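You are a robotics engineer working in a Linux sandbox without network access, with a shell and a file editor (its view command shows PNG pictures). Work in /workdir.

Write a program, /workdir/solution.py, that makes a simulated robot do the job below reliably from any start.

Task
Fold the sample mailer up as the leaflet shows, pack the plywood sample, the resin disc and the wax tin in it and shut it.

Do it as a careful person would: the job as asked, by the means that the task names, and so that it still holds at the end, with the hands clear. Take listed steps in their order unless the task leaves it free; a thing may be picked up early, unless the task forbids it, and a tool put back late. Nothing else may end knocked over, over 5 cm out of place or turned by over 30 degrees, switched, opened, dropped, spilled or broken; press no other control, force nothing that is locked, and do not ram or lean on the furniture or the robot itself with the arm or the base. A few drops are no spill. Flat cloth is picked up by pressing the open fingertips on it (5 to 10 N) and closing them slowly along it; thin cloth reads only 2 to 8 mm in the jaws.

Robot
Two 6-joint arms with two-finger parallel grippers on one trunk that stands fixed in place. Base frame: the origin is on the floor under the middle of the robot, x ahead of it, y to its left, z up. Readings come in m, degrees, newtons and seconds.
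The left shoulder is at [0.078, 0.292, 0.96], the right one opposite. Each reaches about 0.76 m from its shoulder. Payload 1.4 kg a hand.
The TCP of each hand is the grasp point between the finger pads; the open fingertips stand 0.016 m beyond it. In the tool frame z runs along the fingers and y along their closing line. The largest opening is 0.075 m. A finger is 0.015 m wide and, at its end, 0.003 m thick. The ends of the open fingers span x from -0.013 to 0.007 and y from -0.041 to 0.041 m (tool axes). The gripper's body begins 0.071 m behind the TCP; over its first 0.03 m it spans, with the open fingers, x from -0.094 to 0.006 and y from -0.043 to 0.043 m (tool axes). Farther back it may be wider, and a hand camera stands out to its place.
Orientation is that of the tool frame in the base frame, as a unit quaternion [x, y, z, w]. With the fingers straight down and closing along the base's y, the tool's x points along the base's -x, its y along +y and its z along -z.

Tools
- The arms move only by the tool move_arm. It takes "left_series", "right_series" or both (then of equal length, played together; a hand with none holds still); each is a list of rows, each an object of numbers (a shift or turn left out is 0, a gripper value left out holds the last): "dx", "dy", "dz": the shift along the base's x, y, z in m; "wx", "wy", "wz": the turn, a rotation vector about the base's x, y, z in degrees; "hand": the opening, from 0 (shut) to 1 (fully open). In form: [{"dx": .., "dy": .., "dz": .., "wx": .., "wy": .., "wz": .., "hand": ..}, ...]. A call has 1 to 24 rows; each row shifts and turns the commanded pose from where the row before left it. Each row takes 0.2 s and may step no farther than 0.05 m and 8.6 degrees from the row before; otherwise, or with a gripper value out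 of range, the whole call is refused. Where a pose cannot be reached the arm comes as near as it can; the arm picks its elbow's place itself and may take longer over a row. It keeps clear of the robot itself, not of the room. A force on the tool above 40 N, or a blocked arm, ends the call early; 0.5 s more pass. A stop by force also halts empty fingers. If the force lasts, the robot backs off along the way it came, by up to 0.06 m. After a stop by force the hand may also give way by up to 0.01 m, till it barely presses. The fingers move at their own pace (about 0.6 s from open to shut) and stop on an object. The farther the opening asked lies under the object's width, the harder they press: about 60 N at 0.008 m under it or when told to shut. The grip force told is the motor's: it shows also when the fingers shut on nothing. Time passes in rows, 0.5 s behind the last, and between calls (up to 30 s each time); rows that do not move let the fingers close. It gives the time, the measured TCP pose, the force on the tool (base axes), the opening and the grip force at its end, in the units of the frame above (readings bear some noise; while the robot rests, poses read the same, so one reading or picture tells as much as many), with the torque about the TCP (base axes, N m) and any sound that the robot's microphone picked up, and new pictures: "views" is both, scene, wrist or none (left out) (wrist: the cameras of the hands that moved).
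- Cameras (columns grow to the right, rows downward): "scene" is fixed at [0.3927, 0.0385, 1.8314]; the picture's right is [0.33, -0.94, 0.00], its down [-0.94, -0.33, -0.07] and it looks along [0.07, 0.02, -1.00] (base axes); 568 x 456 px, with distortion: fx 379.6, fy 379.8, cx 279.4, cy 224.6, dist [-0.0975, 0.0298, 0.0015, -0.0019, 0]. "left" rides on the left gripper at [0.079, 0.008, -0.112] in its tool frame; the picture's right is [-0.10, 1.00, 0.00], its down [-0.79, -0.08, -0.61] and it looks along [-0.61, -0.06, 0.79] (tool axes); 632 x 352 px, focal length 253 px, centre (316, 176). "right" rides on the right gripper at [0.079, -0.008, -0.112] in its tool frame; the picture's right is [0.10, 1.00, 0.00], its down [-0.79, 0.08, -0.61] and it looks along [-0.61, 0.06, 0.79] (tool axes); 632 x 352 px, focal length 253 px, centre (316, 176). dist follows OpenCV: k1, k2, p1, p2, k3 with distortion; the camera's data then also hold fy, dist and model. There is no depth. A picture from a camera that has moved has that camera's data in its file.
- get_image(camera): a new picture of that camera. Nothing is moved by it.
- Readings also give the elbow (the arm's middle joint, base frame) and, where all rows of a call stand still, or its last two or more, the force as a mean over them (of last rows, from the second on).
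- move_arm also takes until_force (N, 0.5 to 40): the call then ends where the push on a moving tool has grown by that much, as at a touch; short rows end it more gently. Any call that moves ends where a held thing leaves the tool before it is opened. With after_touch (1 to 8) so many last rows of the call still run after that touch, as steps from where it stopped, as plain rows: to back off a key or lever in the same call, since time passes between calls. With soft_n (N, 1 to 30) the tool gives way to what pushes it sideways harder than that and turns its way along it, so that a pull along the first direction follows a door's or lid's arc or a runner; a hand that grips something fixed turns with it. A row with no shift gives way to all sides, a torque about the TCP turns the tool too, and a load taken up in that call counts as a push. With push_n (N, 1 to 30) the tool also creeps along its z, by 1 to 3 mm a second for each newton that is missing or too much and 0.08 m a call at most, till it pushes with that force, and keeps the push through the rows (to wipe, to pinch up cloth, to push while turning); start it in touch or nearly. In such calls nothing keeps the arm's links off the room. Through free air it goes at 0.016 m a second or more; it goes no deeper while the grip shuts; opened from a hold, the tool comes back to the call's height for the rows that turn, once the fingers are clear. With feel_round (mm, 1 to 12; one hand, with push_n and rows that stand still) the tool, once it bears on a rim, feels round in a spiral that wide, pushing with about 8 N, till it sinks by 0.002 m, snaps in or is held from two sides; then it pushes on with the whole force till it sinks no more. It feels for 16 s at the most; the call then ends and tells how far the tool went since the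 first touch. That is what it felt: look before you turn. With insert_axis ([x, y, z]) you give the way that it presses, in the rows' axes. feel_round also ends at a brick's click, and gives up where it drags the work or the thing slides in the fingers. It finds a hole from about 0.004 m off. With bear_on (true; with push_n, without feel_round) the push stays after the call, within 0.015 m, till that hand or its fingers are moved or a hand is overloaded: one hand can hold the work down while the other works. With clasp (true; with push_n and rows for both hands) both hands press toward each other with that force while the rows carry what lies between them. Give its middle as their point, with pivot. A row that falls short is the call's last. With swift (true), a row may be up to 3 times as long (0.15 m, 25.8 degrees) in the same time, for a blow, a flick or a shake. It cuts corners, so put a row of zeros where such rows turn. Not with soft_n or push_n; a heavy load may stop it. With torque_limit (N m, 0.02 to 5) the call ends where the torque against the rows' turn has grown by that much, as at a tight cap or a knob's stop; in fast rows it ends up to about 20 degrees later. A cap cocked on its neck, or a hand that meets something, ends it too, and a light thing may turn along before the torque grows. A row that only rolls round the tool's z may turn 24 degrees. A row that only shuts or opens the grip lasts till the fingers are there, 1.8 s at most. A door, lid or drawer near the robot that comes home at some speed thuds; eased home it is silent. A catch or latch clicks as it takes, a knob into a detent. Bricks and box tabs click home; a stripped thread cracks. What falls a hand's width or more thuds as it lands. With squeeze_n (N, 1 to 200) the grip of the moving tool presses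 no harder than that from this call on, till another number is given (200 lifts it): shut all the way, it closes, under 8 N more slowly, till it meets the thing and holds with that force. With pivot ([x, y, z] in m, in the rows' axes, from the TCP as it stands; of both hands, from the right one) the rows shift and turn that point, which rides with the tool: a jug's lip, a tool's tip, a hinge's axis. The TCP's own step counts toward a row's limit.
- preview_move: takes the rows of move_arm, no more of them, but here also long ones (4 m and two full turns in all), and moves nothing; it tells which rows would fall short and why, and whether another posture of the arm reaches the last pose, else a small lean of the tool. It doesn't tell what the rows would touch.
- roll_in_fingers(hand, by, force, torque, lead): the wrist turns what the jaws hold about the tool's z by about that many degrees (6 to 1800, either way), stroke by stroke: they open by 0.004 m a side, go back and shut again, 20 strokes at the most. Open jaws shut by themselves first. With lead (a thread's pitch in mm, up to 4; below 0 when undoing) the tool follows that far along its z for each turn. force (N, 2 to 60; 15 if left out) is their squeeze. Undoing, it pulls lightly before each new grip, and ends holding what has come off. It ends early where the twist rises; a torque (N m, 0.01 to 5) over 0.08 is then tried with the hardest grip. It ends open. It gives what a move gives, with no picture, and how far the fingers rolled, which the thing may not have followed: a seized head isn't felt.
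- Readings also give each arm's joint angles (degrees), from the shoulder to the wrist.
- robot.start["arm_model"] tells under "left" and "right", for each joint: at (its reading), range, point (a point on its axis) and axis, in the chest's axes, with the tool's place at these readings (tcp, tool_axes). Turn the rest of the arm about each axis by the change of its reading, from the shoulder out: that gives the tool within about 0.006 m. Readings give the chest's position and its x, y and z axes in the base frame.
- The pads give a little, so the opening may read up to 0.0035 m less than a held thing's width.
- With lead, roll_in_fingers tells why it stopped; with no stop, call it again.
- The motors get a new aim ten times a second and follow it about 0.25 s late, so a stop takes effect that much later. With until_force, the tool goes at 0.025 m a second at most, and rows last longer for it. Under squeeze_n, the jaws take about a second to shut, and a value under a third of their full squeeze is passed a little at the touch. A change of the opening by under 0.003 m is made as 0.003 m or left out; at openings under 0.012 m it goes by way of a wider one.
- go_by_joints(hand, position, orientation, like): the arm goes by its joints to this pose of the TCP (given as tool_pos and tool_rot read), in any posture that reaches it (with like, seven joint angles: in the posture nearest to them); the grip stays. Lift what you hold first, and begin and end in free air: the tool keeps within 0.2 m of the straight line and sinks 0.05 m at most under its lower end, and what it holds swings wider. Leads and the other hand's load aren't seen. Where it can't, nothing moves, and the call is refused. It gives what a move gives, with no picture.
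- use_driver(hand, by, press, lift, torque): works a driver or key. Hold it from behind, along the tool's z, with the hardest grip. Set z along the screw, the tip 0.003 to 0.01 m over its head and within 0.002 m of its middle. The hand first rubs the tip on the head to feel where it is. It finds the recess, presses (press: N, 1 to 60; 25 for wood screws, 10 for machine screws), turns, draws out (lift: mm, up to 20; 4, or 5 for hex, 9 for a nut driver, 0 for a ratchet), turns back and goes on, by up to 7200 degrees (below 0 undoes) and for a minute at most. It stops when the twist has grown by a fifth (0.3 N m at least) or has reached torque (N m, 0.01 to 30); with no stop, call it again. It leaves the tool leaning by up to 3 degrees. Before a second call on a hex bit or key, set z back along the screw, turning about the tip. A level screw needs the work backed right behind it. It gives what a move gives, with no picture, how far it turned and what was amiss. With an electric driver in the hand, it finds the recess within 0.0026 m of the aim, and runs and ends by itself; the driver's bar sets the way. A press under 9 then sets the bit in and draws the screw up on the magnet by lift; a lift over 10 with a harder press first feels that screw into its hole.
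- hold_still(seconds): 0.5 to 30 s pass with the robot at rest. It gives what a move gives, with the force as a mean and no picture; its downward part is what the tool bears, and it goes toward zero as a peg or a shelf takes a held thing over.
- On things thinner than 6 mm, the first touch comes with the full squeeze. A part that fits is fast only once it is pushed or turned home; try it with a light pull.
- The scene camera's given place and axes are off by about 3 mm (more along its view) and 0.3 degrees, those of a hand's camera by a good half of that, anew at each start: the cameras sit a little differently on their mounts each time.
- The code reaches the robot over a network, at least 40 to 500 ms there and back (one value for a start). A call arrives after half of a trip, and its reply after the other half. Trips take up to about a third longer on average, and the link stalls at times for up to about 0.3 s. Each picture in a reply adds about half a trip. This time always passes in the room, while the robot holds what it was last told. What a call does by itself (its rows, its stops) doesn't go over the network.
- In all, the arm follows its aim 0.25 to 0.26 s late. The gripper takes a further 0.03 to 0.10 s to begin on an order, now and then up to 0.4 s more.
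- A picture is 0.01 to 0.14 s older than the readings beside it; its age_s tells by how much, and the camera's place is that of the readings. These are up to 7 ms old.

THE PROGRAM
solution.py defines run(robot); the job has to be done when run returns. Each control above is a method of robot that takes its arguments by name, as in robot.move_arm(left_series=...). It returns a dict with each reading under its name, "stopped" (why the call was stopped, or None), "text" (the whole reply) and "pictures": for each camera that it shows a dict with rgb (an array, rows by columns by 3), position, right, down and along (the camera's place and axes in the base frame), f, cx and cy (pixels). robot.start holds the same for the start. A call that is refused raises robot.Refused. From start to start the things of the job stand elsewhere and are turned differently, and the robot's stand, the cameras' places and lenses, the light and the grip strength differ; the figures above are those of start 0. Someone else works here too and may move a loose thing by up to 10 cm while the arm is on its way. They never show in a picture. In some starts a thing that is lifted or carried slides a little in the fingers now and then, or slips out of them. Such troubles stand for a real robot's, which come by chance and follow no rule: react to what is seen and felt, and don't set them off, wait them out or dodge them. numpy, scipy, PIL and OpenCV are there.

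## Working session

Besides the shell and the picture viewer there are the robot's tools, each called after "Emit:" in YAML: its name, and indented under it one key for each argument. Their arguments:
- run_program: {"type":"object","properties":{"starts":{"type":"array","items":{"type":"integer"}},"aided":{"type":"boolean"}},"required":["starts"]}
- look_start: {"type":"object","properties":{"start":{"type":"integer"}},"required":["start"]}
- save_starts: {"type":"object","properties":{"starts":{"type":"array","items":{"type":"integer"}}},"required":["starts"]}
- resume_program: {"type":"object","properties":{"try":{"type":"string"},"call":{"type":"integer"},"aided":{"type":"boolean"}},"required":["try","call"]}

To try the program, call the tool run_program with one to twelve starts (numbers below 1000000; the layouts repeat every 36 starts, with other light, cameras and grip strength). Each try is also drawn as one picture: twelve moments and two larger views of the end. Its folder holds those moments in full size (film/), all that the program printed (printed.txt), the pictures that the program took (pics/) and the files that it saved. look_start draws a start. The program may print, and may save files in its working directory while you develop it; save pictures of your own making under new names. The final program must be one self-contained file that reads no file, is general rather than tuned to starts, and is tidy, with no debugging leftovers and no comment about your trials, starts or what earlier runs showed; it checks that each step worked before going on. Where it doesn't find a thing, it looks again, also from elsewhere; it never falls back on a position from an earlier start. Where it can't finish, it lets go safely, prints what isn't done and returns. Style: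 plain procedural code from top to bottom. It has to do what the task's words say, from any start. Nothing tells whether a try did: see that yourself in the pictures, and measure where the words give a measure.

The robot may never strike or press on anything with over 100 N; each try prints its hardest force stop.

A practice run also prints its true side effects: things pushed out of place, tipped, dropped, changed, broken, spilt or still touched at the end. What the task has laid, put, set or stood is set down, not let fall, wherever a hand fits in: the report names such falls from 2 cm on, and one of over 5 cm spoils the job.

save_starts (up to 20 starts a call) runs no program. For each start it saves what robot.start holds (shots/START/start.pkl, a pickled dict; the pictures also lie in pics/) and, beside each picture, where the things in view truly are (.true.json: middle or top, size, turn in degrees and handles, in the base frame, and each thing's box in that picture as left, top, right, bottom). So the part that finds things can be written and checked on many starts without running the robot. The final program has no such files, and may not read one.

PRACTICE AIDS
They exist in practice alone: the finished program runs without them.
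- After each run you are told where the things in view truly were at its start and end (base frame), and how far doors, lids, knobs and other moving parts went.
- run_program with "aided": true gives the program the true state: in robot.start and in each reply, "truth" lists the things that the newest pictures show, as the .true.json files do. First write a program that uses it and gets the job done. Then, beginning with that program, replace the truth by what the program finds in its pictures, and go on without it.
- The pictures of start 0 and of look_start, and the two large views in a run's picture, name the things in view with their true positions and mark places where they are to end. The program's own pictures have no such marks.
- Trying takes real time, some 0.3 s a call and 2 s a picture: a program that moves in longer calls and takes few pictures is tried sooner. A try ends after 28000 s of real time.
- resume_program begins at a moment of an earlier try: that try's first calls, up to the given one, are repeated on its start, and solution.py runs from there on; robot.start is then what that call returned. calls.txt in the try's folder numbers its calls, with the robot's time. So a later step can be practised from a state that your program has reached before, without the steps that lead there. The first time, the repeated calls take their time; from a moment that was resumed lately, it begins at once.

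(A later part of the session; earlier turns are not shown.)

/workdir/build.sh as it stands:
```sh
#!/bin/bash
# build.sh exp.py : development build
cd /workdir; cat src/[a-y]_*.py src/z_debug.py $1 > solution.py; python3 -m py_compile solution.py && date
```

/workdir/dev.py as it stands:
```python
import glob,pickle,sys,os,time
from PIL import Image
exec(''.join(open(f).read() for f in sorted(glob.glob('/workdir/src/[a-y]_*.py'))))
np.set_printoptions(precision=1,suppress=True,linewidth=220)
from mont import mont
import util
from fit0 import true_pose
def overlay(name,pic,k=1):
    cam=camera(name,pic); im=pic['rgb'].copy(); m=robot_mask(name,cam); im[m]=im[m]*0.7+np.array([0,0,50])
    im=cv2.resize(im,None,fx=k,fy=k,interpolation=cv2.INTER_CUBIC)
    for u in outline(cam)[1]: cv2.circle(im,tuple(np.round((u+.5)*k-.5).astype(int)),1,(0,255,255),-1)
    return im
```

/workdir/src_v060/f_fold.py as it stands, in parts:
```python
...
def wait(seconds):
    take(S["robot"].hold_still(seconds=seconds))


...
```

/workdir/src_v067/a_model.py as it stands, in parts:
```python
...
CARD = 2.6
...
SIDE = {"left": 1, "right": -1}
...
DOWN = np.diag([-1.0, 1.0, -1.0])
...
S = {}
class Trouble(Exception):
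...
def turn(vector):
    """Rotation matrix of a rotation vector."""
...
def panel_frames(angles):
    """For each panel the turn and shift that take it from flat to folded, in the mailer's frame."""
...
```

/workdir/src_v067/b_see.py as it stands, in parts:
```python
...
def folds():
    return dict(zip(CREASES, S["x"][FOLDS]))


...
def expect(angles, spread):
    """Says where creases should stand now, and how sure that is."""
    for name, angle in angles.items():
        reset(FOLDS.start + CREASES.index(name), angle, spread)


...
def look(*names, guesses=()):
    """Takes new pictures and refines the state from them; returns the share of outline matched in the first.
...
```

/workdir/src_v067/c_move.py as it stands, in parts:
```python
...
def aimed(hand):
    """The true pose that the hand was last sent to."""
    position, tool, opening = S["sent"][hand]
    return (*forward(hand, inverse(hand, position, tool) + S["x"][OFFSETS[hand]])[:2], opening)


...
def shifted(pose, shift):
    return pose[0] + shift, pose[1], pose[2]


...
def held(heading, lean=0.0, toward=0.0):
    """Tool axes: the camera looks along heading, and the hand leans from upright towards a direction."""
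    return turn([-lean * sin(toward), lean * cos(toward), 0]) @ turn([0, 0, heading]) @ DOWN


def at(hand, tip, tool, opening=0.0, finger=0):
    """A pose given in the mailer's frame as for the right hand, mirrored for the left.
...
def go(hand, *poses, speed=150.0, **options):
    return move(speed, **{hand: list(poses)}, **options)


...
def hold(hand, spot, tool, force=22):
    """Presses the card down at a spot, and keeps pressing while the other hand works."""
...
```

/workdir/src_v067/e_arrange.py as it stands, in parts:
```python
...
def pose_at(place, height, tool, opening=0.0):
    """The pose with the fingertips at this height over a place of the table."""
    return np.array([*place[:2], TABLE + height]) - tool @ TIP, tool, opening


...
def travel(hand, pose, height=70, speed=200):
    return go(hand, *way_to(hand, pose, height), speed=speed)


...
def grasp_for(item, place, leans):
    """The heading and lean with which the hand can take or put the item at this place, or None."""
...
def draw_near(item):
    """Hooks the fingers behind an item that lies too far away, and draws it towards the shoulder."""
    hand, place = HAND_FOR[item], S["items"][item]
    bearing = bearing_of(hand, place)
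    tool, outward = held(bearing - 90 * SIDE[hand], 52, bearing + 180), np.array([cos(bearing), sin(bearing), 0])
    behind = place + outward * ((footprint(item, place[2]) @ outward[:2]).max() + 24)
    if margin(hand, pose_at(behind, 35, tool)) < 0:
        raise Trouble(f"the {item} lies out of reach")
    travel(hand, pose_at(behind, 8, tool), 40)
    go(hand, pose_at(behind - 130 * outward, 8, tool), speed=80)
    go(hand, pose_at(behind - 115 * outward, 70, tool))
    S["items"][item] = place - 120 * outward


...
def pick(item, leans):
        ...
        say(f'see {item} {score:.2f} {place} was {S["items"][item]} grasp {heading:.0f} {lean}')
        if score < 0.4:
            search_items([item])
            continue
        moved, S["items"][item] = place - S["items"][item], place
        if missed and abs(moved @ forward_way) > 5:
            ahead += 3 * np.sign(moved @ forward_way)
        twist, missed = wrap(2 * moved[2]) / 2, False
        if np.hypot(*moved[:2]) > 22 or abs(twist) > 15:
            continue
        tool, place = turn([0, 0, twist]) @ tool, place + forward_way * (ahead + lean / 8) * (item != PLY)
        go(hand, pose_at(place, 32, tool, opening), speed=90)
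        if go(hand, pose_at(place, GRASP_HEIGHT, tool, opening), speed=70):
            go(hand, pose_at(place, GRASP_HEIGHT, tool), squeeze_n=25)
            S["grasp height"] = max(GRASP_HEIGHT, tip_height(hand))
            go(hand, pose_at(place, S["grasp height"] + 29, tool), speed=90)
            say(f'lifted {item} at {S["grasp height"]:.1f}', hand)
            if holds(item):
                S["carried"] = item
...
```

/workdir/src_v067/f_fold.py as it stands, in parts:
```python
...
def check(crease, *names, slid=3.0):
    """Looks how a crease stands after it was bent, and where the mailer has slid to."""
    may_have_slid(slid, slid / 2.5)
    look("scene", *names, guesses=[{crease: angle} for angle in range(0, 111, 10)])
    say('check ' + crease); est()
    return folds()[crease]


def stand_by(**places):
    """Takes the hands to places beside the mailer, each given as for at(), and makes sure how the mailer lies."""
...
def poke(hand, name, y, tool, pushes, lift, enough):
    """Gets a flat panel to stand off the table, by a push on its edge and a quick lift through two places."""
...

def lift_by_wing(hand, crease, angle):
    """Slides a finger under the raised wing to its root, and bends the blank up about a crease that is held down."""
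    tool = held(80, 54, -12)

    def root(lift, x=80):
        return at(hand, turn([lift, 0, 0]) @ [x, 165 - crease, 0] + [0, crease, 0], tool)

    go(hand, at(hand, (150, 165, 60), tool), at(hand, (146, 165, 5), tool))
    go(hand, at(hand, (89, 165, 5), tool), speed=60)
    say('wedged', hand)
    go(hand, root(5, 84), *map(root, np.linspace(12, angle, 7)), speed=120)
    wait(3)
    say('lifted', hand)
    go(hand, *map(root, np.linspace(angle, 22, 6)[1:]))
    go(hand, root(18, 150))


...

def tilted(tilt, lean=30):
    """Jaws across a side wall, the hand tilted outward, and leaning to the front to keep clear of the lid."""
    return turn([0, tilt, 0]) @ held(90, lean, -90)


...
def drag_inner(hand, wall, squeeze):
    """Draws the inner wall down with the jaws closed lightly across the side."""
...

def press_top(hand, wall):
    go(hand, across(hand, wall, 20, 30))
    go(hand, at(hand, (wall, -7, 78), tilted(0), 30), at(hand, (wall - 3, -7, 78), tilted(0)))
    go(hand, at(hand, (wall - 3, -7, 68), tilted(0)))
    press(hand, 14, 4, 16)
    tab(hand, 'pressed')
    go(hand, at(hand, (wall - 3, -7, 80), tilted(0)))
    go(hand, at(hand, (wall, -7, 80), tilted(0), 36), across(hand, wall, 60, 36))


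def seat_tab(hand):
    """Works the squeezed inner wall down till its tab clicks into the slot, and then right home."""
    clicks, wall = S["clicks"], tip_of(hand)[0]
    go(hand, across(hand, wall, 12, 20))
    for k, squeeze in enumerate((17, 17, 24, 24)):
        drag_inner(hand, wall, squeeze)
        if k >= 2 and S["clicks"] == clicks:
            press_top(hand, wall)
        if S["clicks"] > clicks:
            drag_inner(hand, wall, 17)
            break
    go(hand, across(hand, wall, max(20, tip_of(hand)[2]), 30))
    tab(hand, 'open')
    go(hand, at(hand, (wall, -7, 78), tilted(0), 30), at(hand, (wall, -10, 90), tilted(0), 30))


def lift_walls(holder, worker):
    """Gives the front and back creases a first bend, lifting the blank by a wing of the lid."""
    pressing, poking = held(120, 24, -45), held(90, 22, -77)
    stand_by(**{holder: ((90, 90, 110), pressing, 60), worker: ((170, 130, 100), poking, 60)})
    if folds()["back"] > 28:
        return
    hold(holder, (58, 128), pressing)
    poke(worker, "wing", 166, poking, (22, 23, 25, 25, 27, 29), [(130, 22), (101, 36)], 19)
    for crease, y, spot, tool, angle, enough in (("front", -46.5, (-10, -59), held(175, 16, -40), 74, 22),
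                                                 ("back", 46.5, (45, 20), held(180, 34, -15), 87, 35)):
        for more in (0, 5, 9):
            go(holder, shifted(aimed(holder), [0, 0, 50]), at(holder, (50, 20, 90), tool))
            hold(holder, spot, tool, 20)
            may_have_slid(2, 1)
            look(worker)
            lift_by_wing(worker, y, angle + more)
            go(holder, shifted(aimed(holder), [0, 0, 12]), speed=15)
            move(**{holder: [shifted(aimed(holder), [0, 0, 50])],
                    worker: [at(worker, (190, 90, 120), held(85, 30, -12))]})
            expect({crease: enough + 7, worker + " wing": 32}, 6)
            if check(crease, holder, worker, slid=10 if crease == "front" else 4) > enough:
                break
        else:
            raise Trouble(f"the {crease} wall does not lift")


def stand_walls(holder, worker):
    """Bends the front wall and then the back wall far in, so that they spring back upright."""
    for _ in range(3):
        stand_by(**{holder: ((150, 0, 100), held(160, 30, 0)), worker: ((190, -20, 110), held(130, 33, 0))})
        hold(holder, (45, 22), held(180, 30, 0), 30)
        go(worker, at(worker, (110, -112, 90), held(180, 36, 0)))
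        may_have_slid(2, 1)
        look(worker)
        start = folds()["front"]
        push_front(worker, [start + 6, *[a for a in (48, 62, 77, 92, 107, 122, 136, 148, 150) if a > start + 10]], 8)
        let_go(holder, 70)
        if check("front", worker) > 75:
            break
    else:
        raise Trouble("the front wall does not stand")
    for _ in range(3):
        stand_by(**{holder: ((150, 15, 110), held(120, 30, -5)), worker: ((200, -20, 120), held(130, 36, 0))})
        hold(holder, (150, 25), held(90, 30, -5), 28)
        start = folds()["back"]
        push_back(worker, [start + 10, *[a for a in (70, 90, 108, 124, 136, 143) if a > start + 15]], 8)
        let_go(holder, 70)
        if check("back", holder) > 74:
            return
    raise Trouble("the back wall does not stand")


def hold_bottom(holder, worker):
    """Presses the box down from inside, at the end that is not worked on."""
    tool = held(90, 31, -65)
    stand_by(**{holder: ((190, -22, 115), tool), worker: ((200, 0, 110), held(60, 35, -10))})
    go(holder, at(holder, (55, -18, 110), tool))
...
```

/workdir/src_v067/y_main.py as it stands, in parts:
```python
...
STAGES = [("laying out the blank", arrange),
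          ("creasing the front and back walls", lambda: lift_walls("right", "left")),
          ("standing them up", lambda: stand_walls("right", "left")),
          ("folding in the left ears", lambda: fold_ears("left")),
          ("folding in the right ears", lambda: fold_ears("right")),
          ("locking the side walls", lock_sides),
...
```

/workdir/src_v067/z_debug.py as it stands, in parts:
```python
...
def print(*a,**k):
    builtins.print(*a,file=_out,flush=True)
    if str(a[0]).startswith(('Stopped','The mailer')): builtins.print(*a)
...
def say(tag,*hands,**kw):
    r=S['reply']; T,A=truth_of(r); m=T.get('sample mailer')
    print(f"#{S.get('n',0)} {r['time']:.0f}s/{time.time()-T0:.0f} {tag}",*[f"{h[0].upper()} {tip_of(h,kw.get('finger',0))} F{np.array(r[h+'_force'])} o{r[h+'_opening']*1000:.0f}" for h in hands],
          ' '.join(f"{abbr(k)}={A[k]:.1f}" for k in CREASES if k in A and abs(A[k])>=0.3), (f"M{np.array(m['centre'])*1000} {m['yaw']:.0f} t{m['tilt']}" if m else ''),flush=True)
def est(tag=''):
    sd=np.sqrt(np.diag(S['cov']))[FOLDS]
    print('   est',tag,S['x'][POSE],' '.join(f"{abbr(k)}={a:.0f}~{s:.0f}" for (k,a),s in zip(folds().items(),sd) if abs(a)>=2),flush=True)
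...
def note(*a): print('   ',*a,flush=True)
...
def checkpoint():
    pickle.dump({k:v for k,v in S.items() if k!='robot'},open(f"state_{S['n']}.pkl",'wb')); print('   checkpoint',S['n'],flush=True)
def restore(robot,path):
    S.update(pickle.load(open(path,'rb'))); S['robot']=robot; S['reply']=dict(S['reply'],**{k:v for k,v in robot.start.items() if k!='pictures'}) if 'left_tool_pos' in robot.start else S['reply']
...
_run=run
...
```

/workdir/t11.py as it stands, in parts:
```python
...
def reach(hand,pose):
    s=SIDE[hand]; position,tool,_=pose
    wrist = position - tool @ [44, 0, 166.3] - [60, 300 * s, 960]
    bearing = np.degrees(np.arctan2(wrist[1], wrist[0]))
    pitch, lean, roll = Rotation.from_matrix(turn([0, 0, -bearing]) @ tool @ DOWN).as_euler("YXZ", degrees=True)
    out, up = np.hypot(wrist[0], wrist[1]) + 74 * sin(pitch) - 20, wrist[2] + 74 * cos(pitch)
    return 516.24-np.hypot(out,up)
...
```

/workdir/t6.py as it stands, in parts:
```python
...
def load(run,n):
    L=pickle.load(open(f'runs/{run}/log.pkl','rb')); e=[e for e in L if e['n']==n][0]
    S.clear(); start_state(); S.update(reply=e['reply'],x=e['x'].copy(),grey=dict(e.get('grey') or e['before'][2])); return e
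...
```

```bash
cd /workdir && cat t11.py mock.py f.sh && ls runs/067_start27 runs/067_start35 | head -50; grep -n checkpoint runs/067_start{27,21,12,18,35}/debug.txt
```

```text
exec(open('/workdir/dev.py').read())
start_state()
def reach(hand,pose):
    s=SIDE[hand]; position,tool,_=pose
    wrist = position - tool @ [44, 0, 166.3] - [60, 300 * s, 960]
    bearing = np.degrees(np.arctan2(wrist[1], wrist[0]))
    pitch, lean, roll = Rotation.from_matrix(turn([0, 0, -bearing]) @ tool @ DOWN).as_euler("YXZ", degrees=True)
    out, up = np.hypot(wrist[0], wrist[1]) + 74 * sin(pitch) - 20, wrist[2] + 74 * cos(pitch)
    return 516.24-np.hypot(out,up)
for xc in (400,420,435,448):
  S['x'][POSE]=xc,0,-90
  for y in (165,148):
    for t in ((80,54,-12),(72,53,-20),(65,52,-25),(80,54,-22)):
        print(xc,y,t,[round(reach('left',at('left',(x,y,z),held(*t)))) for x,z in((150,60),(146,5),(89,5),(84,15))], 'poke',round(reach('left',at('left',(113,y+1,2),held(90,22,-77),60,-1))))
# mock.py [x y yaw] : runs solution.py on a kinematic robot; tells reach, chest, table, hand-hand and (with -p) panel gaps
import sys,os,pickle,numpy as np,traceback
args=[a for a in sys.argv[1:] if not a.startswith('-') or a[1].isdigit()]; PAN='-p' in sys.argv; VERB='-v' in sys.argv
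pose=[float(a) for a in args[:3]] if args else [393,75,-89]
os.makedirs('/tmp/mock',exist_ok=True); os.chdir('/tmp/mock')
exec(open('/workdir/solution.py').read())
import builtins; print=builtins.print
_c=open('/workdir/chk.py').read(); exec(_c[_c.index('from scipy.spatial'):_c.index('def place(')])
class Mock:
    class Refused(Exception): pass
    def __init__(s):
        s.start=pickle.load(open('/workdir/shots/15/start.pkl','rb')); s.t=0; s.n=0; s.f=dict(left=0,right=0)
        s.start['truth']=[dict(name='sample mailer',centre=[pose[0]/1000,pose[1]/1000,.741],yaw=pose[2],tilt=0)]
        s.p={h:[np.array(s.start[h+'_tool_pos'])*1000,Rotation.from_quat(s.start[h+'_tool_rot']).as_matrix(),75.] for h in HANDS}
    def reply(s,stopped=None):
        r=dict(s.start,time=s.t,stopped=stopped,text='',pictures={})
        for h,(p,t,o) in s.p.items():
            low=min((p+t@(TIP+[0,f*o/2,0]))[2] for f in(1,-1))-TABLE; s.f[h]=max(0,2-low)*5; p=p+[0,0,max(0,2-low)]
            r.update({h+'_force':[0,0,s.f[h]],h+'_tool_pos':p/1000,h+'_tool_rot':Rotation.from_matrix(t).as_quat(),h+'_opening':o/1000,h+'_joint angles':np.insert(inverse(h,p,t),2,0)})
        return r
    def move_arm(s,**k):
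        ser={h:k[h+'_series'] for h in HANDS if h+'_series' in k}; n=max(map(len,ser.values())); assert 1<=n<=24
        s.t+=.6; worst={}; stop=None
        def note(key,v,lim):
            if v<lim: worst[key]=min(worst.get(key,99),round(v))
        for i in range(n):
            s.t+=.2
            for h,rows in ser.items():
                r=rows[i]; d=np.array([r.get(a,0) for a in('dx','dy','dz')])*1000; w=np.array([r.get(a,0) for a in('wx','wy','wz')],float)
                assert np.linalg.norm(d)<=50.01 and np.linalg.norm(w)<=8.6,(d,w)
                P=s.p[h]; P[0]=P[0]+d; P[1]=turn(w)@P[1]; P[2]=r.get('hand',P[2]/75)*75
                low=min((P[0]+P[1]@(TIP+[0,f*P[2]/2,0]))[2] for f in(1,-1))-TABLE
                if 'until_force' in k and low<0: P[0][2]-=low; stop='touch'
                if 'push_n' in k and low<15: P[0][2]-=low-3
                q=inverse(h,P[0],P[1]); m=np.minimum(q-RANGE[:,0],RANGE[:,1]-q); note(f'{h[0]} j{m.argmin()+1}',m.min(),10)
                if not QUIET and (i%2==0 or i==n-1):
                    c=chest_gap(h,P); note(f'{h[0]} chest {c[1]}',c[0],32); c=table_gap(h,P); note(f'{h[0]} table {c[1]}',c[0],12)
                    if PAN:
                        for kk,v in panel_gaps(h,P,{**folds(),**LIVE},4).items(): note(f'{h[0]} {kk}',v,4)
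            if not QUIET and (i%2==0 or i==n-1):
                if apart(balls('left',s.p['left']),balls('right',s.p['right']))<45:
                    g=hands_gap(s.p['left'],s.p['right']); note(f'hands {g[1]}-{g[2]}',g[0],28)
            if stop: break
        for key in [k for k,v in worst.items() if k.endswith('/finger') and v>=-1 and any(w in k for w in ('bottom',))]: del worst[key]
        if worst and not QUIET:
            st=[f"{f.name}:{f.lineno}" for f in traceback.extract_stack() if f.filename=='<string>' and f.name not in('move','go','run','<lambda>','follow','travel','hold','let_go')][-2:]
            for kk,v in worst.items(): WARN.setdefault(st[0].split(':')[0]+'>'+st[-1] if len(st)>1 and not st[-1].startswith('press') else st[0],{}).setdefault(kk,[]).append(v)
        return s.reply(stop)
    def hold_still(s,seconds): s.t+=seconds; return s.reply()
    def get_image(s,camera): s.t+=.3; return dict(s.reply(),pictures=s.start['pictures'])
LIVE={}; QUIET=False; WARN={}
_against=against; _expect=expect; _follow=follow; FOLLOWING=[0]
def against(hand,panel,spot,angles,*a,**k):
    if FOLLOWING[0]: LIVE.clear(); LIVE.update({n.replace('right',hand):v for n,v in angles.items()})
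    return _against(hand,panel,spot,angles,*a,**k)
def follow(*a,**k):
    FOLLOWING[0]=1; r=_follow(*a,**k); FOLLOWING[0]=0; LIVE.clear(); return r
def use_picture(name,picture): return 1.0
best_guess=lambda *a:None
shoot=lambda name:None
things=tab=lambda *a:None
def find_item(item,view,near=None,reach=0,level=0): return 0.9,(S['items'].get(item,np.zeros(3)) if level<10 else np.array([*near[:2],S['x'][2]]))
holds=lambda item:True
def find_in_box(item,view): return 0.9,np.array([*(mailer_frame()[1]+mailer_frame()[0]@[*PLACE_IN_BOX[item],0])[:2],S['x'][2]])
if not VERB: say=est=lambda *a,**k:None
checkpoint=lambda:None
_press=press
def press(hand,*a,**k):
    if tip_of(hand)[2]<30: _press(hand,*a,**k)
    return True
_free_edge=free_edge
def free_edge(*a):
    p=_free_edge(*a); p[2]=max(p[2],21); return p
_take2=take
def take(reply):
    S["clicks"]+=1; return _take2(reply)
m=Mock(); begin(m); S['x'][POSE]=pose; S['edge']=210; S['leaflet']=np.zeros((len(XS),len(YS)),np.uint8)
S['items']={PLY:np.array([380,-410,90.]),DISC:np.array([280,-410,90.]),TIN:np.array([300,410,90.])}
for h in HANDS: m.p[h]=list(aside(h)); S['sent'][h]=aside(h)
S['reply']=m.reply()
sel=[int(c) for a in sys.argv if a.startswith('-s') for c in a[2:]]
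_ma=m.move_arm
for k,(_,stage) in enumerate(STAGES+[(0,withdraw)]):
    if k==0: continue
    QUIET=bool(sel) and k not in sel
    if not QUIET: print('stage',k)
    stage()
    for w,d in WARN.items(): print('  ',w,{kk:min(v) for kk,v in d.items()})
    WARN.clear()
    if sel and k>=max(sel): break
print('mock ok, sim time',round(m.t))
#!/bin/bash
# f.sh RUN START FROM TO [drop-regex]: lines between two stage marks
sed -n "/== stage $3/,/== stage $4/p" runs/$1_start$2/debug.txt | sed -E "s/ (${5:-xxx})=[-0-9.~]+//g; s/np\.(float|int)64//g" | cut -c1-${W:-200}
runs/067_start27:
calls.txt
debug.txt
film
film.png
log.pkl
moves.pkl
pics
printed.txt
solution.py
state_174.pkl
state_274.pkl
state_357.pkl
state_399.pkl
state_441.pkl
state_695.pkl
state_782.pkl

runs/067_start35:
calls.txt
debug.txt
film
film.png
log.pkl
moves.pkl
pics
printed.txt
solution.py
state_205.pkl
runs/067_start27/debug.txt:31:   checkpoint 174
runs/067_start27/debug.txt:55:   checkpoint 274
runs/067_start27/debug.txt:69:   checkpoint 357
runs/067_start27/debug.txt:79:   checkpoint 399
runs/067_start27/debug.txt:89:   checkpoint 441
runs/067_start27/debug.txt:162:   checkpoint 695
runs/067_start27/debug.txt:191:   checkpoint 782
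runs/067_start21/debug.txt:22:   checkpoint 125
runs/067_start21/debug.txt:41:   checkpoint 216
runs/067_start21/debug.txt:52:   checkpoint 301
runs/067_start21/debug.txt:62:   checkpoint 344
runs/067_start21/debug.txt:72:   checkpoint 386
runs/067_start21/debug.txt:125:   checkpoint 581
runs/067_start21/debug.txt:157:   checkpoint 676
runs/067_start12/debug.txt:24:   checkpoint 133
runs/067_start12/debug.txt:42:   checkpoint 222
runs/067_start12/debug.txt:50:   checkpoint 288
runs/067_start12/debug.txt:69:   checkpoint 345
runs/067_start12/debug.txt:79:   checkpoint 387
runs/067_start12/debug.txt:190:   checkpoint 732
runs/067_start12/debug.txt:220:   checkpoint 819
runs/067_start18/debug.txt:23:   checkpoint 121
runs/067_start18/debug.txt:41:   checkpoint 218
runs/067_start18/debug.txt:49:   checkpoint 289
runs/067_start18/debug.txt:59:   checkpoint 331
runs/067_start18/debug.txt:69:   checkpoint 374
runs/067_start35/debug.txt:32:   checkpoint 205
```

```bash
cd /workdir && W=200; cut -c1-220 runs/067_start35/debug.txt | head -90
```

```text
    == stage 0
    edge 358.0
#19 15s/41 surveyed  M[571. 182. 741.] 110 t0
   est  [576.1 180.  110.1] 
   true ply [ 702. -190.  749.] y-7 t0 res [ 579. -193.  748.] y-15 t0 wax [532. 460. 749.] y81 t0 | est ply [ 685. -214.  -72.] res [ 586. -194.    0.] wax [536. 458.   0.]
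#21 19s/48 see resin disc 0.77 [ 585. -190.    0.] was [ 586. -194.    0.] grasp 71 31  M[571. 182. 741.] 110 t0
#25 25s/58 lifted resin disc at 7.0 R [-349.1  117.3   33.2] F[-4.5 -0.2 -1.1] o43  M[571. 182. 741.] 110 t0
#34 36s/82 parked resin disc [ 423. -410.   90.] R [-501.2  344.6   59.7] F[ 2.8 -1.2 -2.7] o64  M[571. 182. 741.] 110 t0
#36 40s/89 see plywood sample 0.75 [ 708. -186.   -6.] was [ 685. -214.  -72.] grasp 18 40  M[571. 182. 741.] 110 t0
#41 50s/107 see plywood sample 0.85 [ 586.8 -217.8    7. ] was [ 589.8 -206.8   -6. ] grasp 84 31  M[571. 182. 741.] 110 t0
#45 59s/121 lifted plywood sample at 19.4 R [-373.6  133.5   49. ] F[ 4.  -0.5 -1.6] o0  M[571. 182. 741.] 110 t0
   !! 47 ['stopped in row 10 (right hand): the force on the tool passed its limit at 40 N (the readings are from after the stop); the commanded pose is now the measured one']
#51 69s/142 see plywood sample 0.64 [ 590.2 -215.3    2. ] was [ 468.2 -236.3    7. ] grasp 97 31  M[571. 182. 741.] 110 t0
#56 79s/159 see plywood sample 0.84 [ 472.8 -228.2    7. ] was [ 471.8 -234.2    2. ] grasp 92 31  M[571. 182. 741.] 110 t0
#60 85s/170 lifted plywood sample at 7.3 R [-346.8  237.    34. ] F[-2.6 -1.1  0.1] o44  M[571. 182. 741.] 110 t0
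#69 96s/196 parked plywood sample [ 543. -410.   90.] R [-541.   232.5   59.8] F[ 2.1 -0.2 -2.5] o66  M[571. 182. 741.] 110 t0
#82 110s/231 left planned [552.7 106.6 158.3] est [559.7  93.7 152.3]  M[558.  92. 742.] 152 t0
#99 131s/277 right planned [ 568.4    8.9 -159.3] est [ 577.9   33.5 -172.5]  M[573.  26. 742.] -173 t0
#110 145s/306 left planned [ 564.2  -16.  -146.8] est [ 579.3  -17.7 -152.5]  M[574. -25. 742.] -153 t0
#123 161s/333 right planned [ 577.8  -32.9 -144.4] est [ 583.6  -27.3 -147.4]  M[578. -35. 742.] -148 t0
#134 172s/355 right planned [ 583.   -41.3 -139.5] est [ 588.3  -37.7 -142.1]  M[582. -46. 742.] -143 t0
#151 193s/394 left planned [ 500.6 -138.   -96.4] est [ 520.9 -115.7 -112.5]  M[ 514. -123.  742.] -113 t0
#167 212s/429 right planned [ 474.1  -33.1 -116.7] est [ 473.6  -29.  -117.9] flap=0.3 M[467. -35. 742.] -119 t0
#180 230s/460 left planned [432.9 -28.7 -92.6] est [427.9 -30.8 -93.6] flap=0.3 M[421. -36. 742.] -94 t0
   pic 191 right 0.59
   pic 193 right 0.61
#193 243s/486 right planned [444.6  20.6 -87.9] est [442.3  22.3 -91. ] flap=0.3 M[436.  17. 742.] -92 t0
#205 257s/507 left planned [448.9  -2.1 -90.3] est [446.1   4.3 -90. ] flap=0.3 M[440.  -1. 742.] -91 t0
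#205 257s/507 placed flap=0.3 M[440.  -1. 742.] -91 t0
   est  [446.1   4.3 -90. ] 
   true ply [ 534. -416.  749.] y-89 t0 wax [532. 460. 749.] y81 t0 | est ply [ 543. -410.   90.] res [ 423. -410.   90.] wax [536. 458.   0.]
   checkpoint 205
    == stage 1
#239 290s/572 push 22 touch 1.1 level -1.4 L [128.1 164.4   2.8] F[1.4 4.8 6.8] o60 flap=0.3 LW=1.3 RBE=0.3 RW=0.3 M[440.  -1. 742.] -91 t0
#241 294s/580 up L [104.1 160.7  37.5] F[-1.3  1.2  1.9] o60 flap=0.3 LW=2.7 RBE=0.3 RW=0.3 M[440.  -1. 742.] -91 t0
#243 295s/583 free L [150.  163.5  44.1] F[ 9.4 -2.5 -1.1] o60 flap=0.3 LW=2.7 RBE=0.3 RW=0.3 M[440.  -1. 742.] -91 t0
   est  [446.    6.8 -90.2] LW=2~2
#258 310s/614 push 23 touch 0.3 level -2.2 L [129.1 160.6   0.1] F[-1.   5.3  3. ] o60 flap=0.3 LW=4.7 RBE=0.4 RW=0.3 M[440.  -1. 742.] -91 t0
#260 314s/622 up L [115.7 161.8  36.3] F[-1.2  3.7 -0.3] o60 flap=0.3 LW=45.8 RBE=0.4 RW=0.3 M[441.  -1. 742.] -91 t0
#262 315s/626 free L [149.7 162.6  41.1] F[-3.6  1.3 -0.9] o60 flap=0.3 LW=21.7 RBE=0.4 RW=0.3 M[441.  -1. 742.] -91 t0
   est  [446.9   7.1 -90.3] LW=21~1
#275 328s/654 push 25 touch 0.7 level -1.8 L [125.3 163.5   2.2] F[-2.7  5.7  3.5] o60 flap=0.3 LW=23.2 RBE=0.4 RW=0.4 M[441.   0. 742.] -91 t0
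#277 332s/662 up L [111.6 157.9  34.6] F[ 2.7  1.  -1.9] o60 flap=0.3 LW=52.9 RBE=0.4 RW=0.4 M[441.   0. 742.] -91 t0
#279 333s/665 free L [148.2 162.5  42.8] F[ 1.1 -0.9 -3.3] o60 flap=0.3 LW=26.9 RBE=0.4 RW=0.4 M[441.   0. 742.] -91 t0
   est  [448.2   7.  -90.4] LW=27~1
#294 350s/700 wedged L [ 92.4 155.5   5.3] F[-7.3  2.   1.9] o0 flap=0.3 LW=50.2 M[441.   0. 742.] -91 t0
#296 358s/715 lifted L [ 82.7  15.1 200.7] F[ 3.2  0.9 -0.1] o0 front=70.5 back=7.9 lid=3.2 flap=0.3 LW=28.4 LO=0.8 RBE=0.4 RO=1.1 M[412.  -1. 786.] -92 t71
#303 365s/735 check front front=29.4 back=-0.4 LW=27.4 LO=0.5 RBE=0.4 RO=0.5 M[443.  -1. 742.] -91 t0
   est  [448.8   4.4 -90.4] front=27~2 LW=26~1
#317 381s/763 wedged L [ 92.4 151.    5.2] F[ 8.3  0.9 -4.5] o0 front=29.4 LW=48.1 RBE=0.4 RW=0.3 RO=0.5 M[444.  -1. 741.] -91 t0
#319 388s/779 lifted L [ 82.7  52.5 117.2] F[ 3.2 -0.1 -0.8] o0 front=29.5 back=2.1 lid=-1.0 RBE=0.3 RW=0.3 RO=0.3 M[451.   2. 741.] -95 t0
   pic 326 right 0.0
   pic 326 left 0.0
    guess {'back': 0} 38328
#326 394s/794 check back front=29.5 back=2.4 lid=-1.0 LW=36.1 RBE=0.3 RW=0.3 RO=0.3 M[451.   2. 743.] -95 t2
   est  [456.4   8.2 -94.2] front=30~1 LW=35~1
#340 410s/824 wedged L [ 95.2 125.1   8.6] F[0.5 2.4 1.8] o0 front=29.5 back=5.1 lid=-1.0 LW=51.0 RBE=0.3 RW=0.3 RO=0.3 M[452.   3. 741.] -95 t0
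#342 417s/838 lifted L [ 82.2  39.7 117.2] F[ 3.3  0.7 -2. ] o0 front=29.6 back=2.2 lid=-0.4 RBE=0.3 RW=0.3 RO=0.4 M[456.   3. 741.] -97 t0
   pic 349 right 0.0
   pic 349 left 0.0
    guess {'back': 0} 35563
#349 423s/855 check back front=29.6 back=2.4 lid=-0.4 LW=36.2 RBE=0.3 RW=0.3 RO=0.4 M[456.   3. 743.] -97 t2
   est  [461.    9.9 -96.3] front=32~1 LW=34~1
#363 439s/883 wedged L [ 90.1 108.7  10.9] F[-5.9  1.6  2.6] o0 front=29.6 back=1.5 lid=-0.5 LW=35.7 RBE=0.3 RW=0.3 RO=0.3 M[459.   5. 741.] -98 t0
#365 446s/896 lifted L [ 81.   31.1 118.6] F[ 3.2  0.5 -0.4] o0 front=29.6 back=2.2 lid=-0.6 RBE=0.3 RW=0.3 RO=0.3 M[459.   6. 741.] -98 t0
   pic 372 right 0.0
   pic 372 left 0.0
    guess {'back': 0} 34150
#372 452s/914 check back front=29.7 back=2.3 lid=-0.6 LW=36.3 RBE=0.3 RW=0.3 RO=0.3 M[459.   6. 743.] -98 t2
   est  [463.8  12.1 -97.1] front=32~0 LW=35~1
    TROUBLE the back wall does not lift
#396 482s/958 check front LW=36.1 RBE=0.3 RW=0.3 M[421.  10. 744.] -98 t3
   est  [426.5  16.2 -96.7] front=32~0 LW=35~1
#425 509s/1007 push 22 touch -0.4 level -2.7 L [119.4 166.6   0.7] F[-2.8  3.8  4.6] o60 back=3.4 LW=36.1 RBE=0.3 RW=0.3 M[421.  10. 744.] -97 t4
   !! 426 ["left hand out of reach, approached as far as the arm can: row 2 (row 2: the arm can't take that pose from this posture; short by 0.008 m and 0.0 degrees)"]
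#427 512s/1015 up L [106.8 166.2  28.6] F[-2.8  2.2  1.3] o60 back=3.4 LW=59.2 RBE=0.3 RW=0.3 M[421.  10. 744.] -97 t4
#429 514s/1020 free L [143.6 160.8  42.3] F[-8.7  2.2 -0.7] o60 back=3.4 LW=36.3 RBE=0.3 RW=0.3 M[421.  10. 744.] -97 t4
   est  [428.   17.3 -96.9] front=32~0 LW=36~1
   pic 439 left 0.0
   pic 441 scene 0.55
   pic 441 left 0.0
   pic 441 scene 0.56
   pic 441 left 0.0
    sought [427.3  14.7 -96.6] 0.56 near [427.   14.8 -96.6] 0.55
#443 530s/1055 wedged L [ 99.  160.5  15.2] F[ 1.8 11.7 10.5] o2 front=-0.3 flap=0.3 LFE=0.8 LW=35.2 LO=0.8 RFE=0.4 RO=0.8 M[420.   8. 741.] -99 t0
#445 537s/1075 lifted L [ 82.3  25.7 191.4] F[ 8.4 -0.5 -3.3] o2 front=19.6 back=4.5 lid=-77.9 flap=0.3 LFE=1.1 LW=29.1 LO=0.8 RFE=0.4 RO=0.8 M[374.   7. 793.] -96 t77
   pic 452 scene 0.0
   pic 452 right 0.0
   pic 452 left 0.0
    guess {'front': 10} 682
```

```bash
cd /workdir && for d in runs/067_start* runs/065_start*; do echo $d $(grep -E "pic [0-9]+ scene" $d/debug.txt | awk '{printf "%s:%s ", $2,$4}' | cut -c1-200); done; python3 - <<'E'
import pickle,glob
for d in sorted(glob.glob('/workdir/runs/067_start*')):
    L=pickle.load(open(d+'/log.pkl','rb'))
    s=[(l['n'],round(l['share'],2)) for l in L if l['name']=='scene' and 'share' in l]
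    print(d[-7:],len(s),sorted(s,key=lambda a:a[1])[:5])
E
```

```text
runs/067_start0
runs/067_start12 550:0.0 550:0.0 560:0.51 570:0.5 570:0.0 573:0.54 573:0.0 573:0.0 583:0.0 613:0.0
runs/067_start15
runs/067_start18 516:0.68
runs/067_start21
runs/067_start24
runs/067_start27 61:0.0 116:0.0 127:0.0
runs/067_start3 345:0.69
runs/067_start30
runs/067_start35 441:0.55 441:0.56 452:0.0 452:0.0 452:0.0 452:0.0 457:0.0 457:0.0 462:0.0 462:0.0 473:0.0 473:0.0 473:0.0 473:0.0 478:0.0 478:0.0 485:0.0 485:0.0 496:0.0 496:0.0
runs/067_start5
runs/067_start7
runs/065_start0 89:0.0
runs/065_start11 324:0.65
runs/065_start15
runs/065_start16
runs/065_start21
runs/065_start24
runs/065_start27 56:0.0 110:0.0 769:0.0
runs/065_start3
runs/065_start30
runs/065_start35
runs/065_start7 573:0.7
runs/065_start9 146:0.6 146:0.6
_start0 36 [(94, np.float64(0.87)), (188, np.float64(0.87)), (60, np.float64(0.88)), (682, np.float64(0.88)), (5, np.float64(0.89))]
start12 67 [(550, 0.0), (550, 0.0), (570, 0.0), (573, 0.0), (573, 0.0)]
start15 35 [(283, np.float64(0.85)), (641, np.float64(0.86)), (331, np.float64(0.98)), (611, np.float64(0.98)), (670, np.float64(0.98))]
start18 112 [(516, np.float64(0.68)), (516, np.float64(0.87)), (526, np.float64(0.87)), (586, np.float64(0.88)), (590, np.float64(0.88))]
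start21 53 [(728, np.float64(0.82)), (269, np.float64(0.9)), (342, np.float64(0.9)), (390, np.float64(0.91)), (236, np.float64(0.92))]
start24 36 [(270, np.float64(0.87)), (276, np.float64(0.87)), (5, np.float64(0.91)), (655, np.float64(0.91)), (634, np.float64(0.92))]
start27 60 [(61, 0.0), (116, 0.0), (127, 0.0), (837, np.float64(0.88)), (397, np.float64(0.89))]
_start3 45 [(345, np.float64(0.69)), (387, np.float64(0.72)), (345, np.float64(0.73)), (387, np.float64(0.74)), (397, np.float64(0.77))]
start30 36 [(471, np.float64(0.77)), (507, np.float64(0.85)), (690, np.float64(0.93)), (697, np.float64(0.97)), (638, np.float64(0.98))]
start35 43 [(452, 0.0), (452, 0.0), (452, 0.0), (452, 0.0), (457, 0.0)]
_start5 34 [(677, np.float64(0.86)), (172, np.float64(0.87)), (77, np.float64(0.9)), (444, np.float64(0.91)), (482, np.float64(0.91))]
_start7 38 [(555, np.float64(0.78)), (79, np.float64(0.89)), (5, np.float64(0.91)), (800, np.float64(0.92)), (793, np.float64(0.94))]
```

```bash
cd /workdir && python3 - <<'E'
import re
p='src/f_fold.py'; s=open(p).read()
def rep(a,b,n=1):
    global s
    assert s.count(a)==n,(a,s.count(a)); s=s.replace(a,b)
rep('''    look("scene", *names, guesses=[{crease: angle} for angle in range(0, 111, 10)])
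    say('check ' + crease); est()
''','''    share = look("scene", *names, guesses=[{crease: angle} for angle in range(0, 111, 10)])
    say('check ' + crease); est()
    if share < 0.5:
        raise Trouble("the mailer does not look as it should")
''')
rep('''def lift_by_wing(hand, crease, angle):
    """Slides a finger under the raised wing to its root, and bends the blank up about a crease that is held down."""
    tool = held(80, 54, -12)

    def root(lift, x=80):
        return at(hand, turn([lift, 0, 0]) @ [x, 165 - crease, 0] + [0, crease, 0], tool)

    go(hand, at(hand, (150, 165, 60), tool), at(hand, (146, 165, 5), tool))
    go(hand, at(hand, (89, 165, 5), tool), speed=60)
''','''def too_far():
    """How much farther away the blank lies than is easy to reach; the hand then has to lean more to the front."""
    return np.clip(S["x"][0] - 420, 0, 45)


def lift_by_wing(hand, crease, angle):
    """Slides a finger under the raised wing to its root, and bends the blank up about a crease that is held down."""
    tool, y = held(80 - 0.27 * too_far(), 54, -12 - 0.27 * too_far()), 165 - 0.25 * too_far()

    def root(lift, x=80):
        return at(hand, turn([lift, 0, 0]) @ [x, y - crease, 0] + [0, crease, 0], tool)

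    go(hand, at(hand, (150, y, 60), tool), at(hand, (146, y, 5), tool))
    go(hand, at(hand, (89, y, 5), tool), speed=60)
''')
rep('''def tilted(tilt, lean=30):''','''def flatten_wing(hand):
    """Pinches the wing that served as a handle flat against the lid, so that the side wall can roll past it."""
    r, shift = panel_frames(folds())["lid"]
    tool = turn([folds()["back"] + folds()["lid"] - 90, 0, 0]) @ held(180, 55, 0)

    def jaws(x, ahead, opening):
        return at(hand, r @ [x, 152, CARD / 2 + ahead] + shift, tool, opening)

    go(hand, at(hand, (190, 20, 130), held(160, 50, 0), 56), jaws(160, 12, 56), jaws(76, 12, 56))
    go(hand, jaws(76, 0, 0))
    wait(3)
    say('wing pinched', hand)
    go(hand, jaws(76, 6, 44))
    go(hand, jaws(160, 6, 44), at(hand, (190, 0, 130), held(130, 36, 0), 44))
    expect({hand + " wing": 14}, 6)


def tilted(tilt, lean=30):''')
a=s.index('def press_top('); b=s.index('def seat_tab(')
s=s[:a]+s[b:]
rep('''    for k, squeeze in enumerate((17, 17, 24, 24)):
        drag_inner(hand, wall, squeeze)
        if k >= 2 and S["clicks"] == clicks:
            press_top(hand, wall)
''','''    for squeeze in (17, 17, 24, 24):
        drag_inner(hand, wall, squeeze)
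''')
rep('''    pressing, poking = held(120, 24, -45), held(90, 22, -77)
    stand_by(**{holder: ((90, 90, 110), pressing, 60), worker: ((170, 130, 100), poking, 60)})
    if folds()["back"] > 28:
        return
    hold(holder, (58, 128), pressing)
    poke(worker, "wing", 166, poking, (22, 23, 25, 25, 27, 29), [(130, 22), (101, 36)], 19)
''','''    stand_by(**{holder: ((90, 90, 110), held(120, 24, -45), 60), worker: ((170, 130, 100), held(90, 22, -77), 60)})
    if folds()["back"] > 28:
        return
    if folds()[worker + " wing"] < 25:
        hold(holder, (58, 128), held(120, 24 + 0.1 * too_far(), -45 - 0.3 * too_far()))
        poke(worker, "wing", 166 - 0.2 * too_far(), held(90, 22 + 0.17 * too_far(), -77), (22, 23, 25, 25, 27, 29),
             [(130, 22), (101, 36)], 19)
''')
rep('''        for more in (0, 5, 9):
            go(holder, shifted(aimed(holder), [0, 0, 50]), at(holder, (50, 20, 90), tool))
''','''        if folds()[crease] > enough:
            continue
        for more in (0, 5, 9):
            go(holder, shifted(aimed(holder), [0, 0, 50]), at(holder, (50, 20, 90), tool))
''')
rep('''        if check("back", holder) > 74:
            return
    raise Trouble("the back wall does not stand")
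''','''        if check("back", holder) > 74:
            break
    else:
        raise Trouble("the back wall does not stand")
    for _ in range(2):
        flatten_wing(worker)
        if check(worker + " wing", worker) < 19:
            break
''')
open(p,'w').write(s)

p='src/e_arrange.py'; s=open(p).read()
rep('''    travel(hand, pose_at(behind, 8, tool), 40)
    go(hand, pose_at(behind - 130 * outward, 8, tool), speed=80)
''','''    if not travel(hand, pose_at(behind, 8, tool), 40, 120):
        return
    go(hand, pose_at(behind - 130 * outward, 8, tool), speed=80)
''')
rep('''        if np.hypot(*moved[:2]) > 22 or abs(twist) > 15:
            continue
''','''        if np.hypot(*moved[:2]) > 22 or abs(twist) > 15 or grasp_for(item, place, [lean]) is None:
            continue
''')
open(p,'w').write(s)
E
cat > exp.py <<'E'


def experiment(robot):
    _run(robot)
E
./build.sh exp.py; python3 mock.py 397 0 -90 -p -s12; python3 mock.py 450 0 -90 -s12; python3 mock.py 458 15 -87 -s1;
```

```text
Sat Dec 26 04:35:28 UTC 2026
stage 1
   lift_walls:1541 {'r lid/finger': -1}
   poke:1305 {'l lid/finger': 1}
   lift_walls>poke:1308 {'l lid/finger': 1, 'l left wing/finger': -1}
   lift_walls>poke:1311 {'hands finger-body': 26}
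   lift_walls:1550 {'r front/finger': -1}
   lift_walls>lift_by_wing:1350 {'l left wing/finger': -1, 'l lid/finger': 2}
   lift_walls>lift_by_wing:1352 {'hands finger-yawmotor': 26, 'l left wing/finger': -1}
   lift_walls:1554 {'r front/finger': -1}
stage 2
   stand_walls>push_front:1402 {'l front/finger': -1}
   stand_walls:1581 {'r right outer/finger': -1, 'r right top/finger': 0}
   stand_walls>push_back:1418 {'l flap/finger': 1}
   stand_walls>flatten_wing:1435 {'l lid/finger': -1, 'l flap/finger': 2, 'l left wing/finger': -1}
   stand_walls>flatten_wing:1439 {'l left wing/finger': 2}
mock ok, sim time 153
stage 1
   lift_walls>poke:1311 {'hands finger-body': 26}
   lift_walls>lift_by_wing:1352 {'hands finger-yawmotor': 26}
stage 2
mock ok, sim time 181
stage 1
   put_right>slide_blank:1189 {'l j3': 5}
   lift_walls>poke:1311 {'hands finger-body': 26}
   lift_walls>lift_by_wing:1352 {'hands finger-yawmotor': 26}
mock ok, sim time 100
```

```bash
cd /workdir && sed -n 1432,1441p solution.py && sed -i "s/S\['edge'\]=210;/S['edge']=([int(a[2:]) for a in sys.argv if a.startswith('-e')]+[210])[0];/" mock.py && python3 mock.py 450 0 -90 -s12 -e358; python3 mock.py 458 15 -87 -s1 -e358;  python3 mock.py 441 -18 -93 -s1 -e358 -p
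```

```text
        return at(hand, r @ [x, 152, CARD / 2 + ahead] + shift, tool, opening)

    go(hand, at(hand, (190, 20, 130), held(160, 50, 0), 56), jaws(160, 12, 56), jaws(76, 12, 56))
    go(hand, jaws(76, 0, 0))
    wait(3)
    say('wing pinched', hand)
    go(hand, jaws(76, 6, 44))
    go(hand, jaws(160, 6, 44), at(hand, (190, 0, 130), held(130, 36, 0), 44))
    expect({hand + " wing": 14}, 6)

stage 1
   lift_walls>poke:1311 {'hands finger-body': 27}
   lift_walls>lift_by_wing:1352 {'hands finger-yawmotor': 21}
stage 2
mock ok, sim time 169
stage 1
   lift_walls>poke:1311 {'hands finger-body': 26}
   lift_walls>lift_by_wing:1352 {'hands finger-yawmotor': 19}
mock ok, sim time 70
stage 1
   lift_walls:1541 {'r lid/finger': -1}
   poke:1305 {'l lid/finger': 1}
   lift_walls>poke:1308 {'l lid/finger': 2, 'l left wing/finger': -1}
   lift_walls>poke:1311 {'l j3': 0, 'hands finger-body': 27}
   lift_walls:1550 {'r front/finger': -1}
   lift_walls>lift_by_wing:1350 {'l left wing/finger': -1, 'l lid/finger': 2}
   lift_walls>lift_by_wing:1352 {'hands finger-yawmotor': 22, 'l left wing/finger': -1}
   lift_walls:1554 {'r front/finger': -1}
mock ok, sim time 72
```

```bash
cd /workdir && python3 - <<'E'
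p='src/f_fold.py'; s=open(p).read()
def rep(a,b,n=1):
    global s
    assert s.count(a)==n,(a,s.count(a)); s=s.replace(a,b)
rep('''def too_far():
    """How much farther away the blank lies than is easy to reach; the hand then has to lean more to the front."""
    return np.clip(S["x"][0] - 420, 0, 45)
''','''def too_far(hand):
    """How far the flat wing lies beyond easy reach. The hands lean to the front the more, the farther that is."""
    x, y, _ = at(hand, (100, 166, 0), DOWN)[0]
    return np.clip(np.hypot(x - 60, y - 300 * SIDE[hand]) - 560, 0, 50)
''')
rep('''    tool, y = held(80 - 0.27 * too_far(), 54, -12 - 0.27 * too_far()), 165 - 0.25 * too_far()
''','''    far = too_far(hand)
    tool, y = held(80 - 0.25 * far, 54, -12 - 0.25 * far), 165 - 0.2 * far
''')
rep('''    if folds()[worker + " wing"] < 25:
        hold(holder, (58, 128), held(120, 24 + 0.1 * too_far(), -45 - 0.3 * too_far()))
        poke(worker, "wing", 166 - 0.2 * too_far(), held(90, 22 + 0.17 * too_far(), -77), (22, 23, 25, 25, 27, 29),
             [(130, 22), (101, 36)], 19)
''','''    far = too_far(worker)
    if folds()[worker + " wing"] < 25:
        hold(holder, (58, 128), held(120, 24 + 0.1 * far, -45 - 0.3 * far))
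        poke(worker, "wing", 166 - 0.2 * far, held(90, 22 + 0.22 * far, -77), (22, 23, 25, 25, 27, 29),
             [(130, 22), (101, 36)], 19)
''')
rep('''(("front", -46.5, (-10, -59), held(175, 16, -40), 74, 22),
                                                 ("back", 46.5, (45, 20), held(180, 34, -15), 87, 35)):''','''(
            ("front", -46.5, (-10, -59), held(175, 16 + 0.1 * far, -40 - 0.3 * far), 74, 22),
            ("back", 46.5, (45, 20), held(180, 34, -15), 87, 35)):''')
open(p,'w').write(s)
E
./build.sh exp.py; for a in "450 0 -90" "458 15 -87" "441 -18 -93" "458 -19 -93"; do python3 mock.py $a -s1 -e358 | tr '\n' ' '; echo; done; python3 mock.py 405 -19 -93 -s1 -e305; python3 mock.py 410 -50 -99 -s1 -e305
```

```text
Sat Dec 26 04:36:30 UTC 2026
stage 1    lift_walls>poke:1311 {'hands finger-body': 27} mock ok, sim time 72 
stage 1    lift_walls>poke:1311 {'hands finger-body': 27} mock ok, sim time 72 
stage 1    lift_walls>poke:1311 {'hands finger-body': 27} mock ok, sim time 72 
stage 1    lift_walls>poke:1311 {'hands finger-body': 27}    lift_walls:1559 {'l j3': -2} mock ok, sim time 70 
stage 1
   lift_walls>poke:1311 {'hands finger-body': 27}
   lift_walls>lift_by_wing:1354 {'hands finger-yawmotor': 28}
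mock ok, sim time 72
stage 1
   lift_walls>poke:1311 {'hands finger-body': 27}
mock ok, sim time 72
```

```bash
cd /workdir && cat > exp.py <<'E'


def experiment(robot):
    restore(robot,'/workdir/runs/067_start21/state_301.pkl')
    for _ in range(2):
        flatten_wing("left")
        if check("left wing", "left") < 19:
            break
    checkpoint()
    for k in (3,4,5):
        note('== stage',k); STAGES[k][1](); checkpoint()
E
./build.sh exp.py
```

```text
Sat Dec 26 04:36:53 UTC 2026
```

Emit:
resume_program:
  try: "067_start21"
  call: 301
  aided: true

```text
start 21: the program ran to its end; ended at 633 s after 288 calls; force stops 0; side effects: none; picture: runs/068_start21/film.png
truly, at the start (base frame, m): sample mailer middle [0.375, 0.155, 0.741], turned 88.0 degrees; plywood sample middle [0.468, -0.105, 0.749], turned -156.0 degrees; sample mailer inside top [0.371, 0.156, 0.743], turned 88.0 degrees; resin disc middle [0.535, -0.206, 0.748], turned 93.0 degrees; wax tin middle [0.272, 0.456, 0.749], turned 145.0 degrees; sample mailer back wall middle [0.299, 0.158, 0.741], turned to -0.0 degrees (shut 90.0, open 0.0); sample mailer lid middle [0.226, 0.161, 0.741], turned to -0.0 degrees (shut 90.0, open 0.0); sample mailer right back ear middle [0.305, 0.273, 0.741], turned to 0.0 degrees (shut 90.0, open 0.0); sample mailer right lid wing middle [0.23, 0.268, 0.741], turned to 0.0 degrees (shut 90.0, open 0.0); sample mailer tuck flap middle [0.155, 0.163, 0.741], turned to -0.0 degrees (shut 90.0, open 0.0); sample mailer right outer wall middle [0.379, 0.283, 0.741], turned to -0.0 degrees (shut 90.0, open 0.0); sample mailer left back ear middle [0.297, 0.043, 0.741], turned to 0.0 degrees (shut 90.0, open 0.0);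 sample mailer left lid wing middle [0.222, 0.053, 0.741], turned to 0.0 degrees (shut 90.0, open 0.0); sample mailer right wall top middle [0.381, 0.315, 0.741], turned to -0.0 degrees (shut 90.0, open 0.0); sample mailer front wall middle [0.45, 0.153, 0.741], turned to 0.0 degrees (shut 90.0, open 0.0); sample mailer left outer wall middle [0.371, 0.028, 0.741], turned to -0.0 degrees (shut 90.0, open 0.0)
truly, at the end (base frame, m): sample mailer middle [0.405, 0.007, 0.741], turned -95.0 degrees; plywood sample middle [0.379, -0.415, 0.749], turned 90.0 degrees; sample mailer inside top [0.409, 0.007, 0.743], turned -95.0 degrees; resin disc middle [0.507, -0.415, 0.748], turned 67.0 degrees; wax tin middle [0.272, 0.456, 0.749], turned 145.0 degrees; sample mailer right lid wing middle [0.442, -0.104, 0.844], turned to -0.7 degrees (shut 90.0, open 0.0); sample mailer right wall top middle [0.396, -0.087, 0.799], turned to 94.1 degrees (shut 90.0, open 0.0); sample mailer left lid wing middle [0.457, 0.11, 0.844], turned to 15.5 degrees (shut 90.0, open 0.0); sample mailer left wall top middle [0.414, 0.102, 0.799], turned to 94.2 degrees (shut 90.0, open 0.0); sample mailer right outer wall middle [0.395, -0.091, 0.771], turned to 89.5 degrees (shut 90.0, open 0.0); sample mailer right inner wall middle [0.396, -0.084, 0.771], turned to 85.2 degrees (shut 90.0, open 0.0); sample mailer right back ear middle [0.422, -0.09, 0.769], turned to 89.4 degrees (shut 90.0, open 0.0); sample mailer left outer wall middle [0.414, 0.106, 0.771], turned to 89.5 degrees (shut 90.0, open 0.0); sample mailer left front ear middle [0.387, 0.105, 0.769], turned to 89.4 degrees (shut 90.0, open 0.0); sample mailer left inner wall middle [0.413, 0.098, 0.771], turned to 85.1 degrees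 (shut 90.0, open 0.0); sample mailer left back ear middle [0.44, 0.1, 0.769], turned to 89.4 degrees (shut 90.0, open 0.0)
truly, parts that move: sample mailer back wall turns from 90 (shut) to 0 (open) degrees: -0 at the start, -0.7 to 89.4 on the way, 87.8 at the end; sample mailer lid turns from 90 (shut) to 0 (open) degrees: -0 at the start, -1 to 15.3 on the way, -0.4 at the end; sample mailer right back ear turns from 90 (shut) to 0 (open) degrees: 0 at the start, -5 to 152.7 on the way, 89.4 at the end; sample mailer right lid wing turns from 90 (shut) to 0 (open) degrees: 0 at the start, -0.8 to 0.3 on the way, -0.7 at the end; sample mailer tuck flap turns from 90 (shut) to 0 (open) degrees: -0 at the start, -4.6 to 3.5 on the way, 1.3 at the end; sample mailer right outer wall turns from 90 (shut) to 0 (open) degrees: -0 at the start, -0.2 to 90.4 on the way, 89.5 at the end; sample mailer left back ear turns from 90 (shut) to 0 (open) degrees: 0 at the start, -1 to 150 on the way, 89.4 at the end; sample mailer left lid wing turns from 90 (shut) to 0 (open) degrees: 0 at the start, 0 to 61.5 on the way, 15.5 at the end
```

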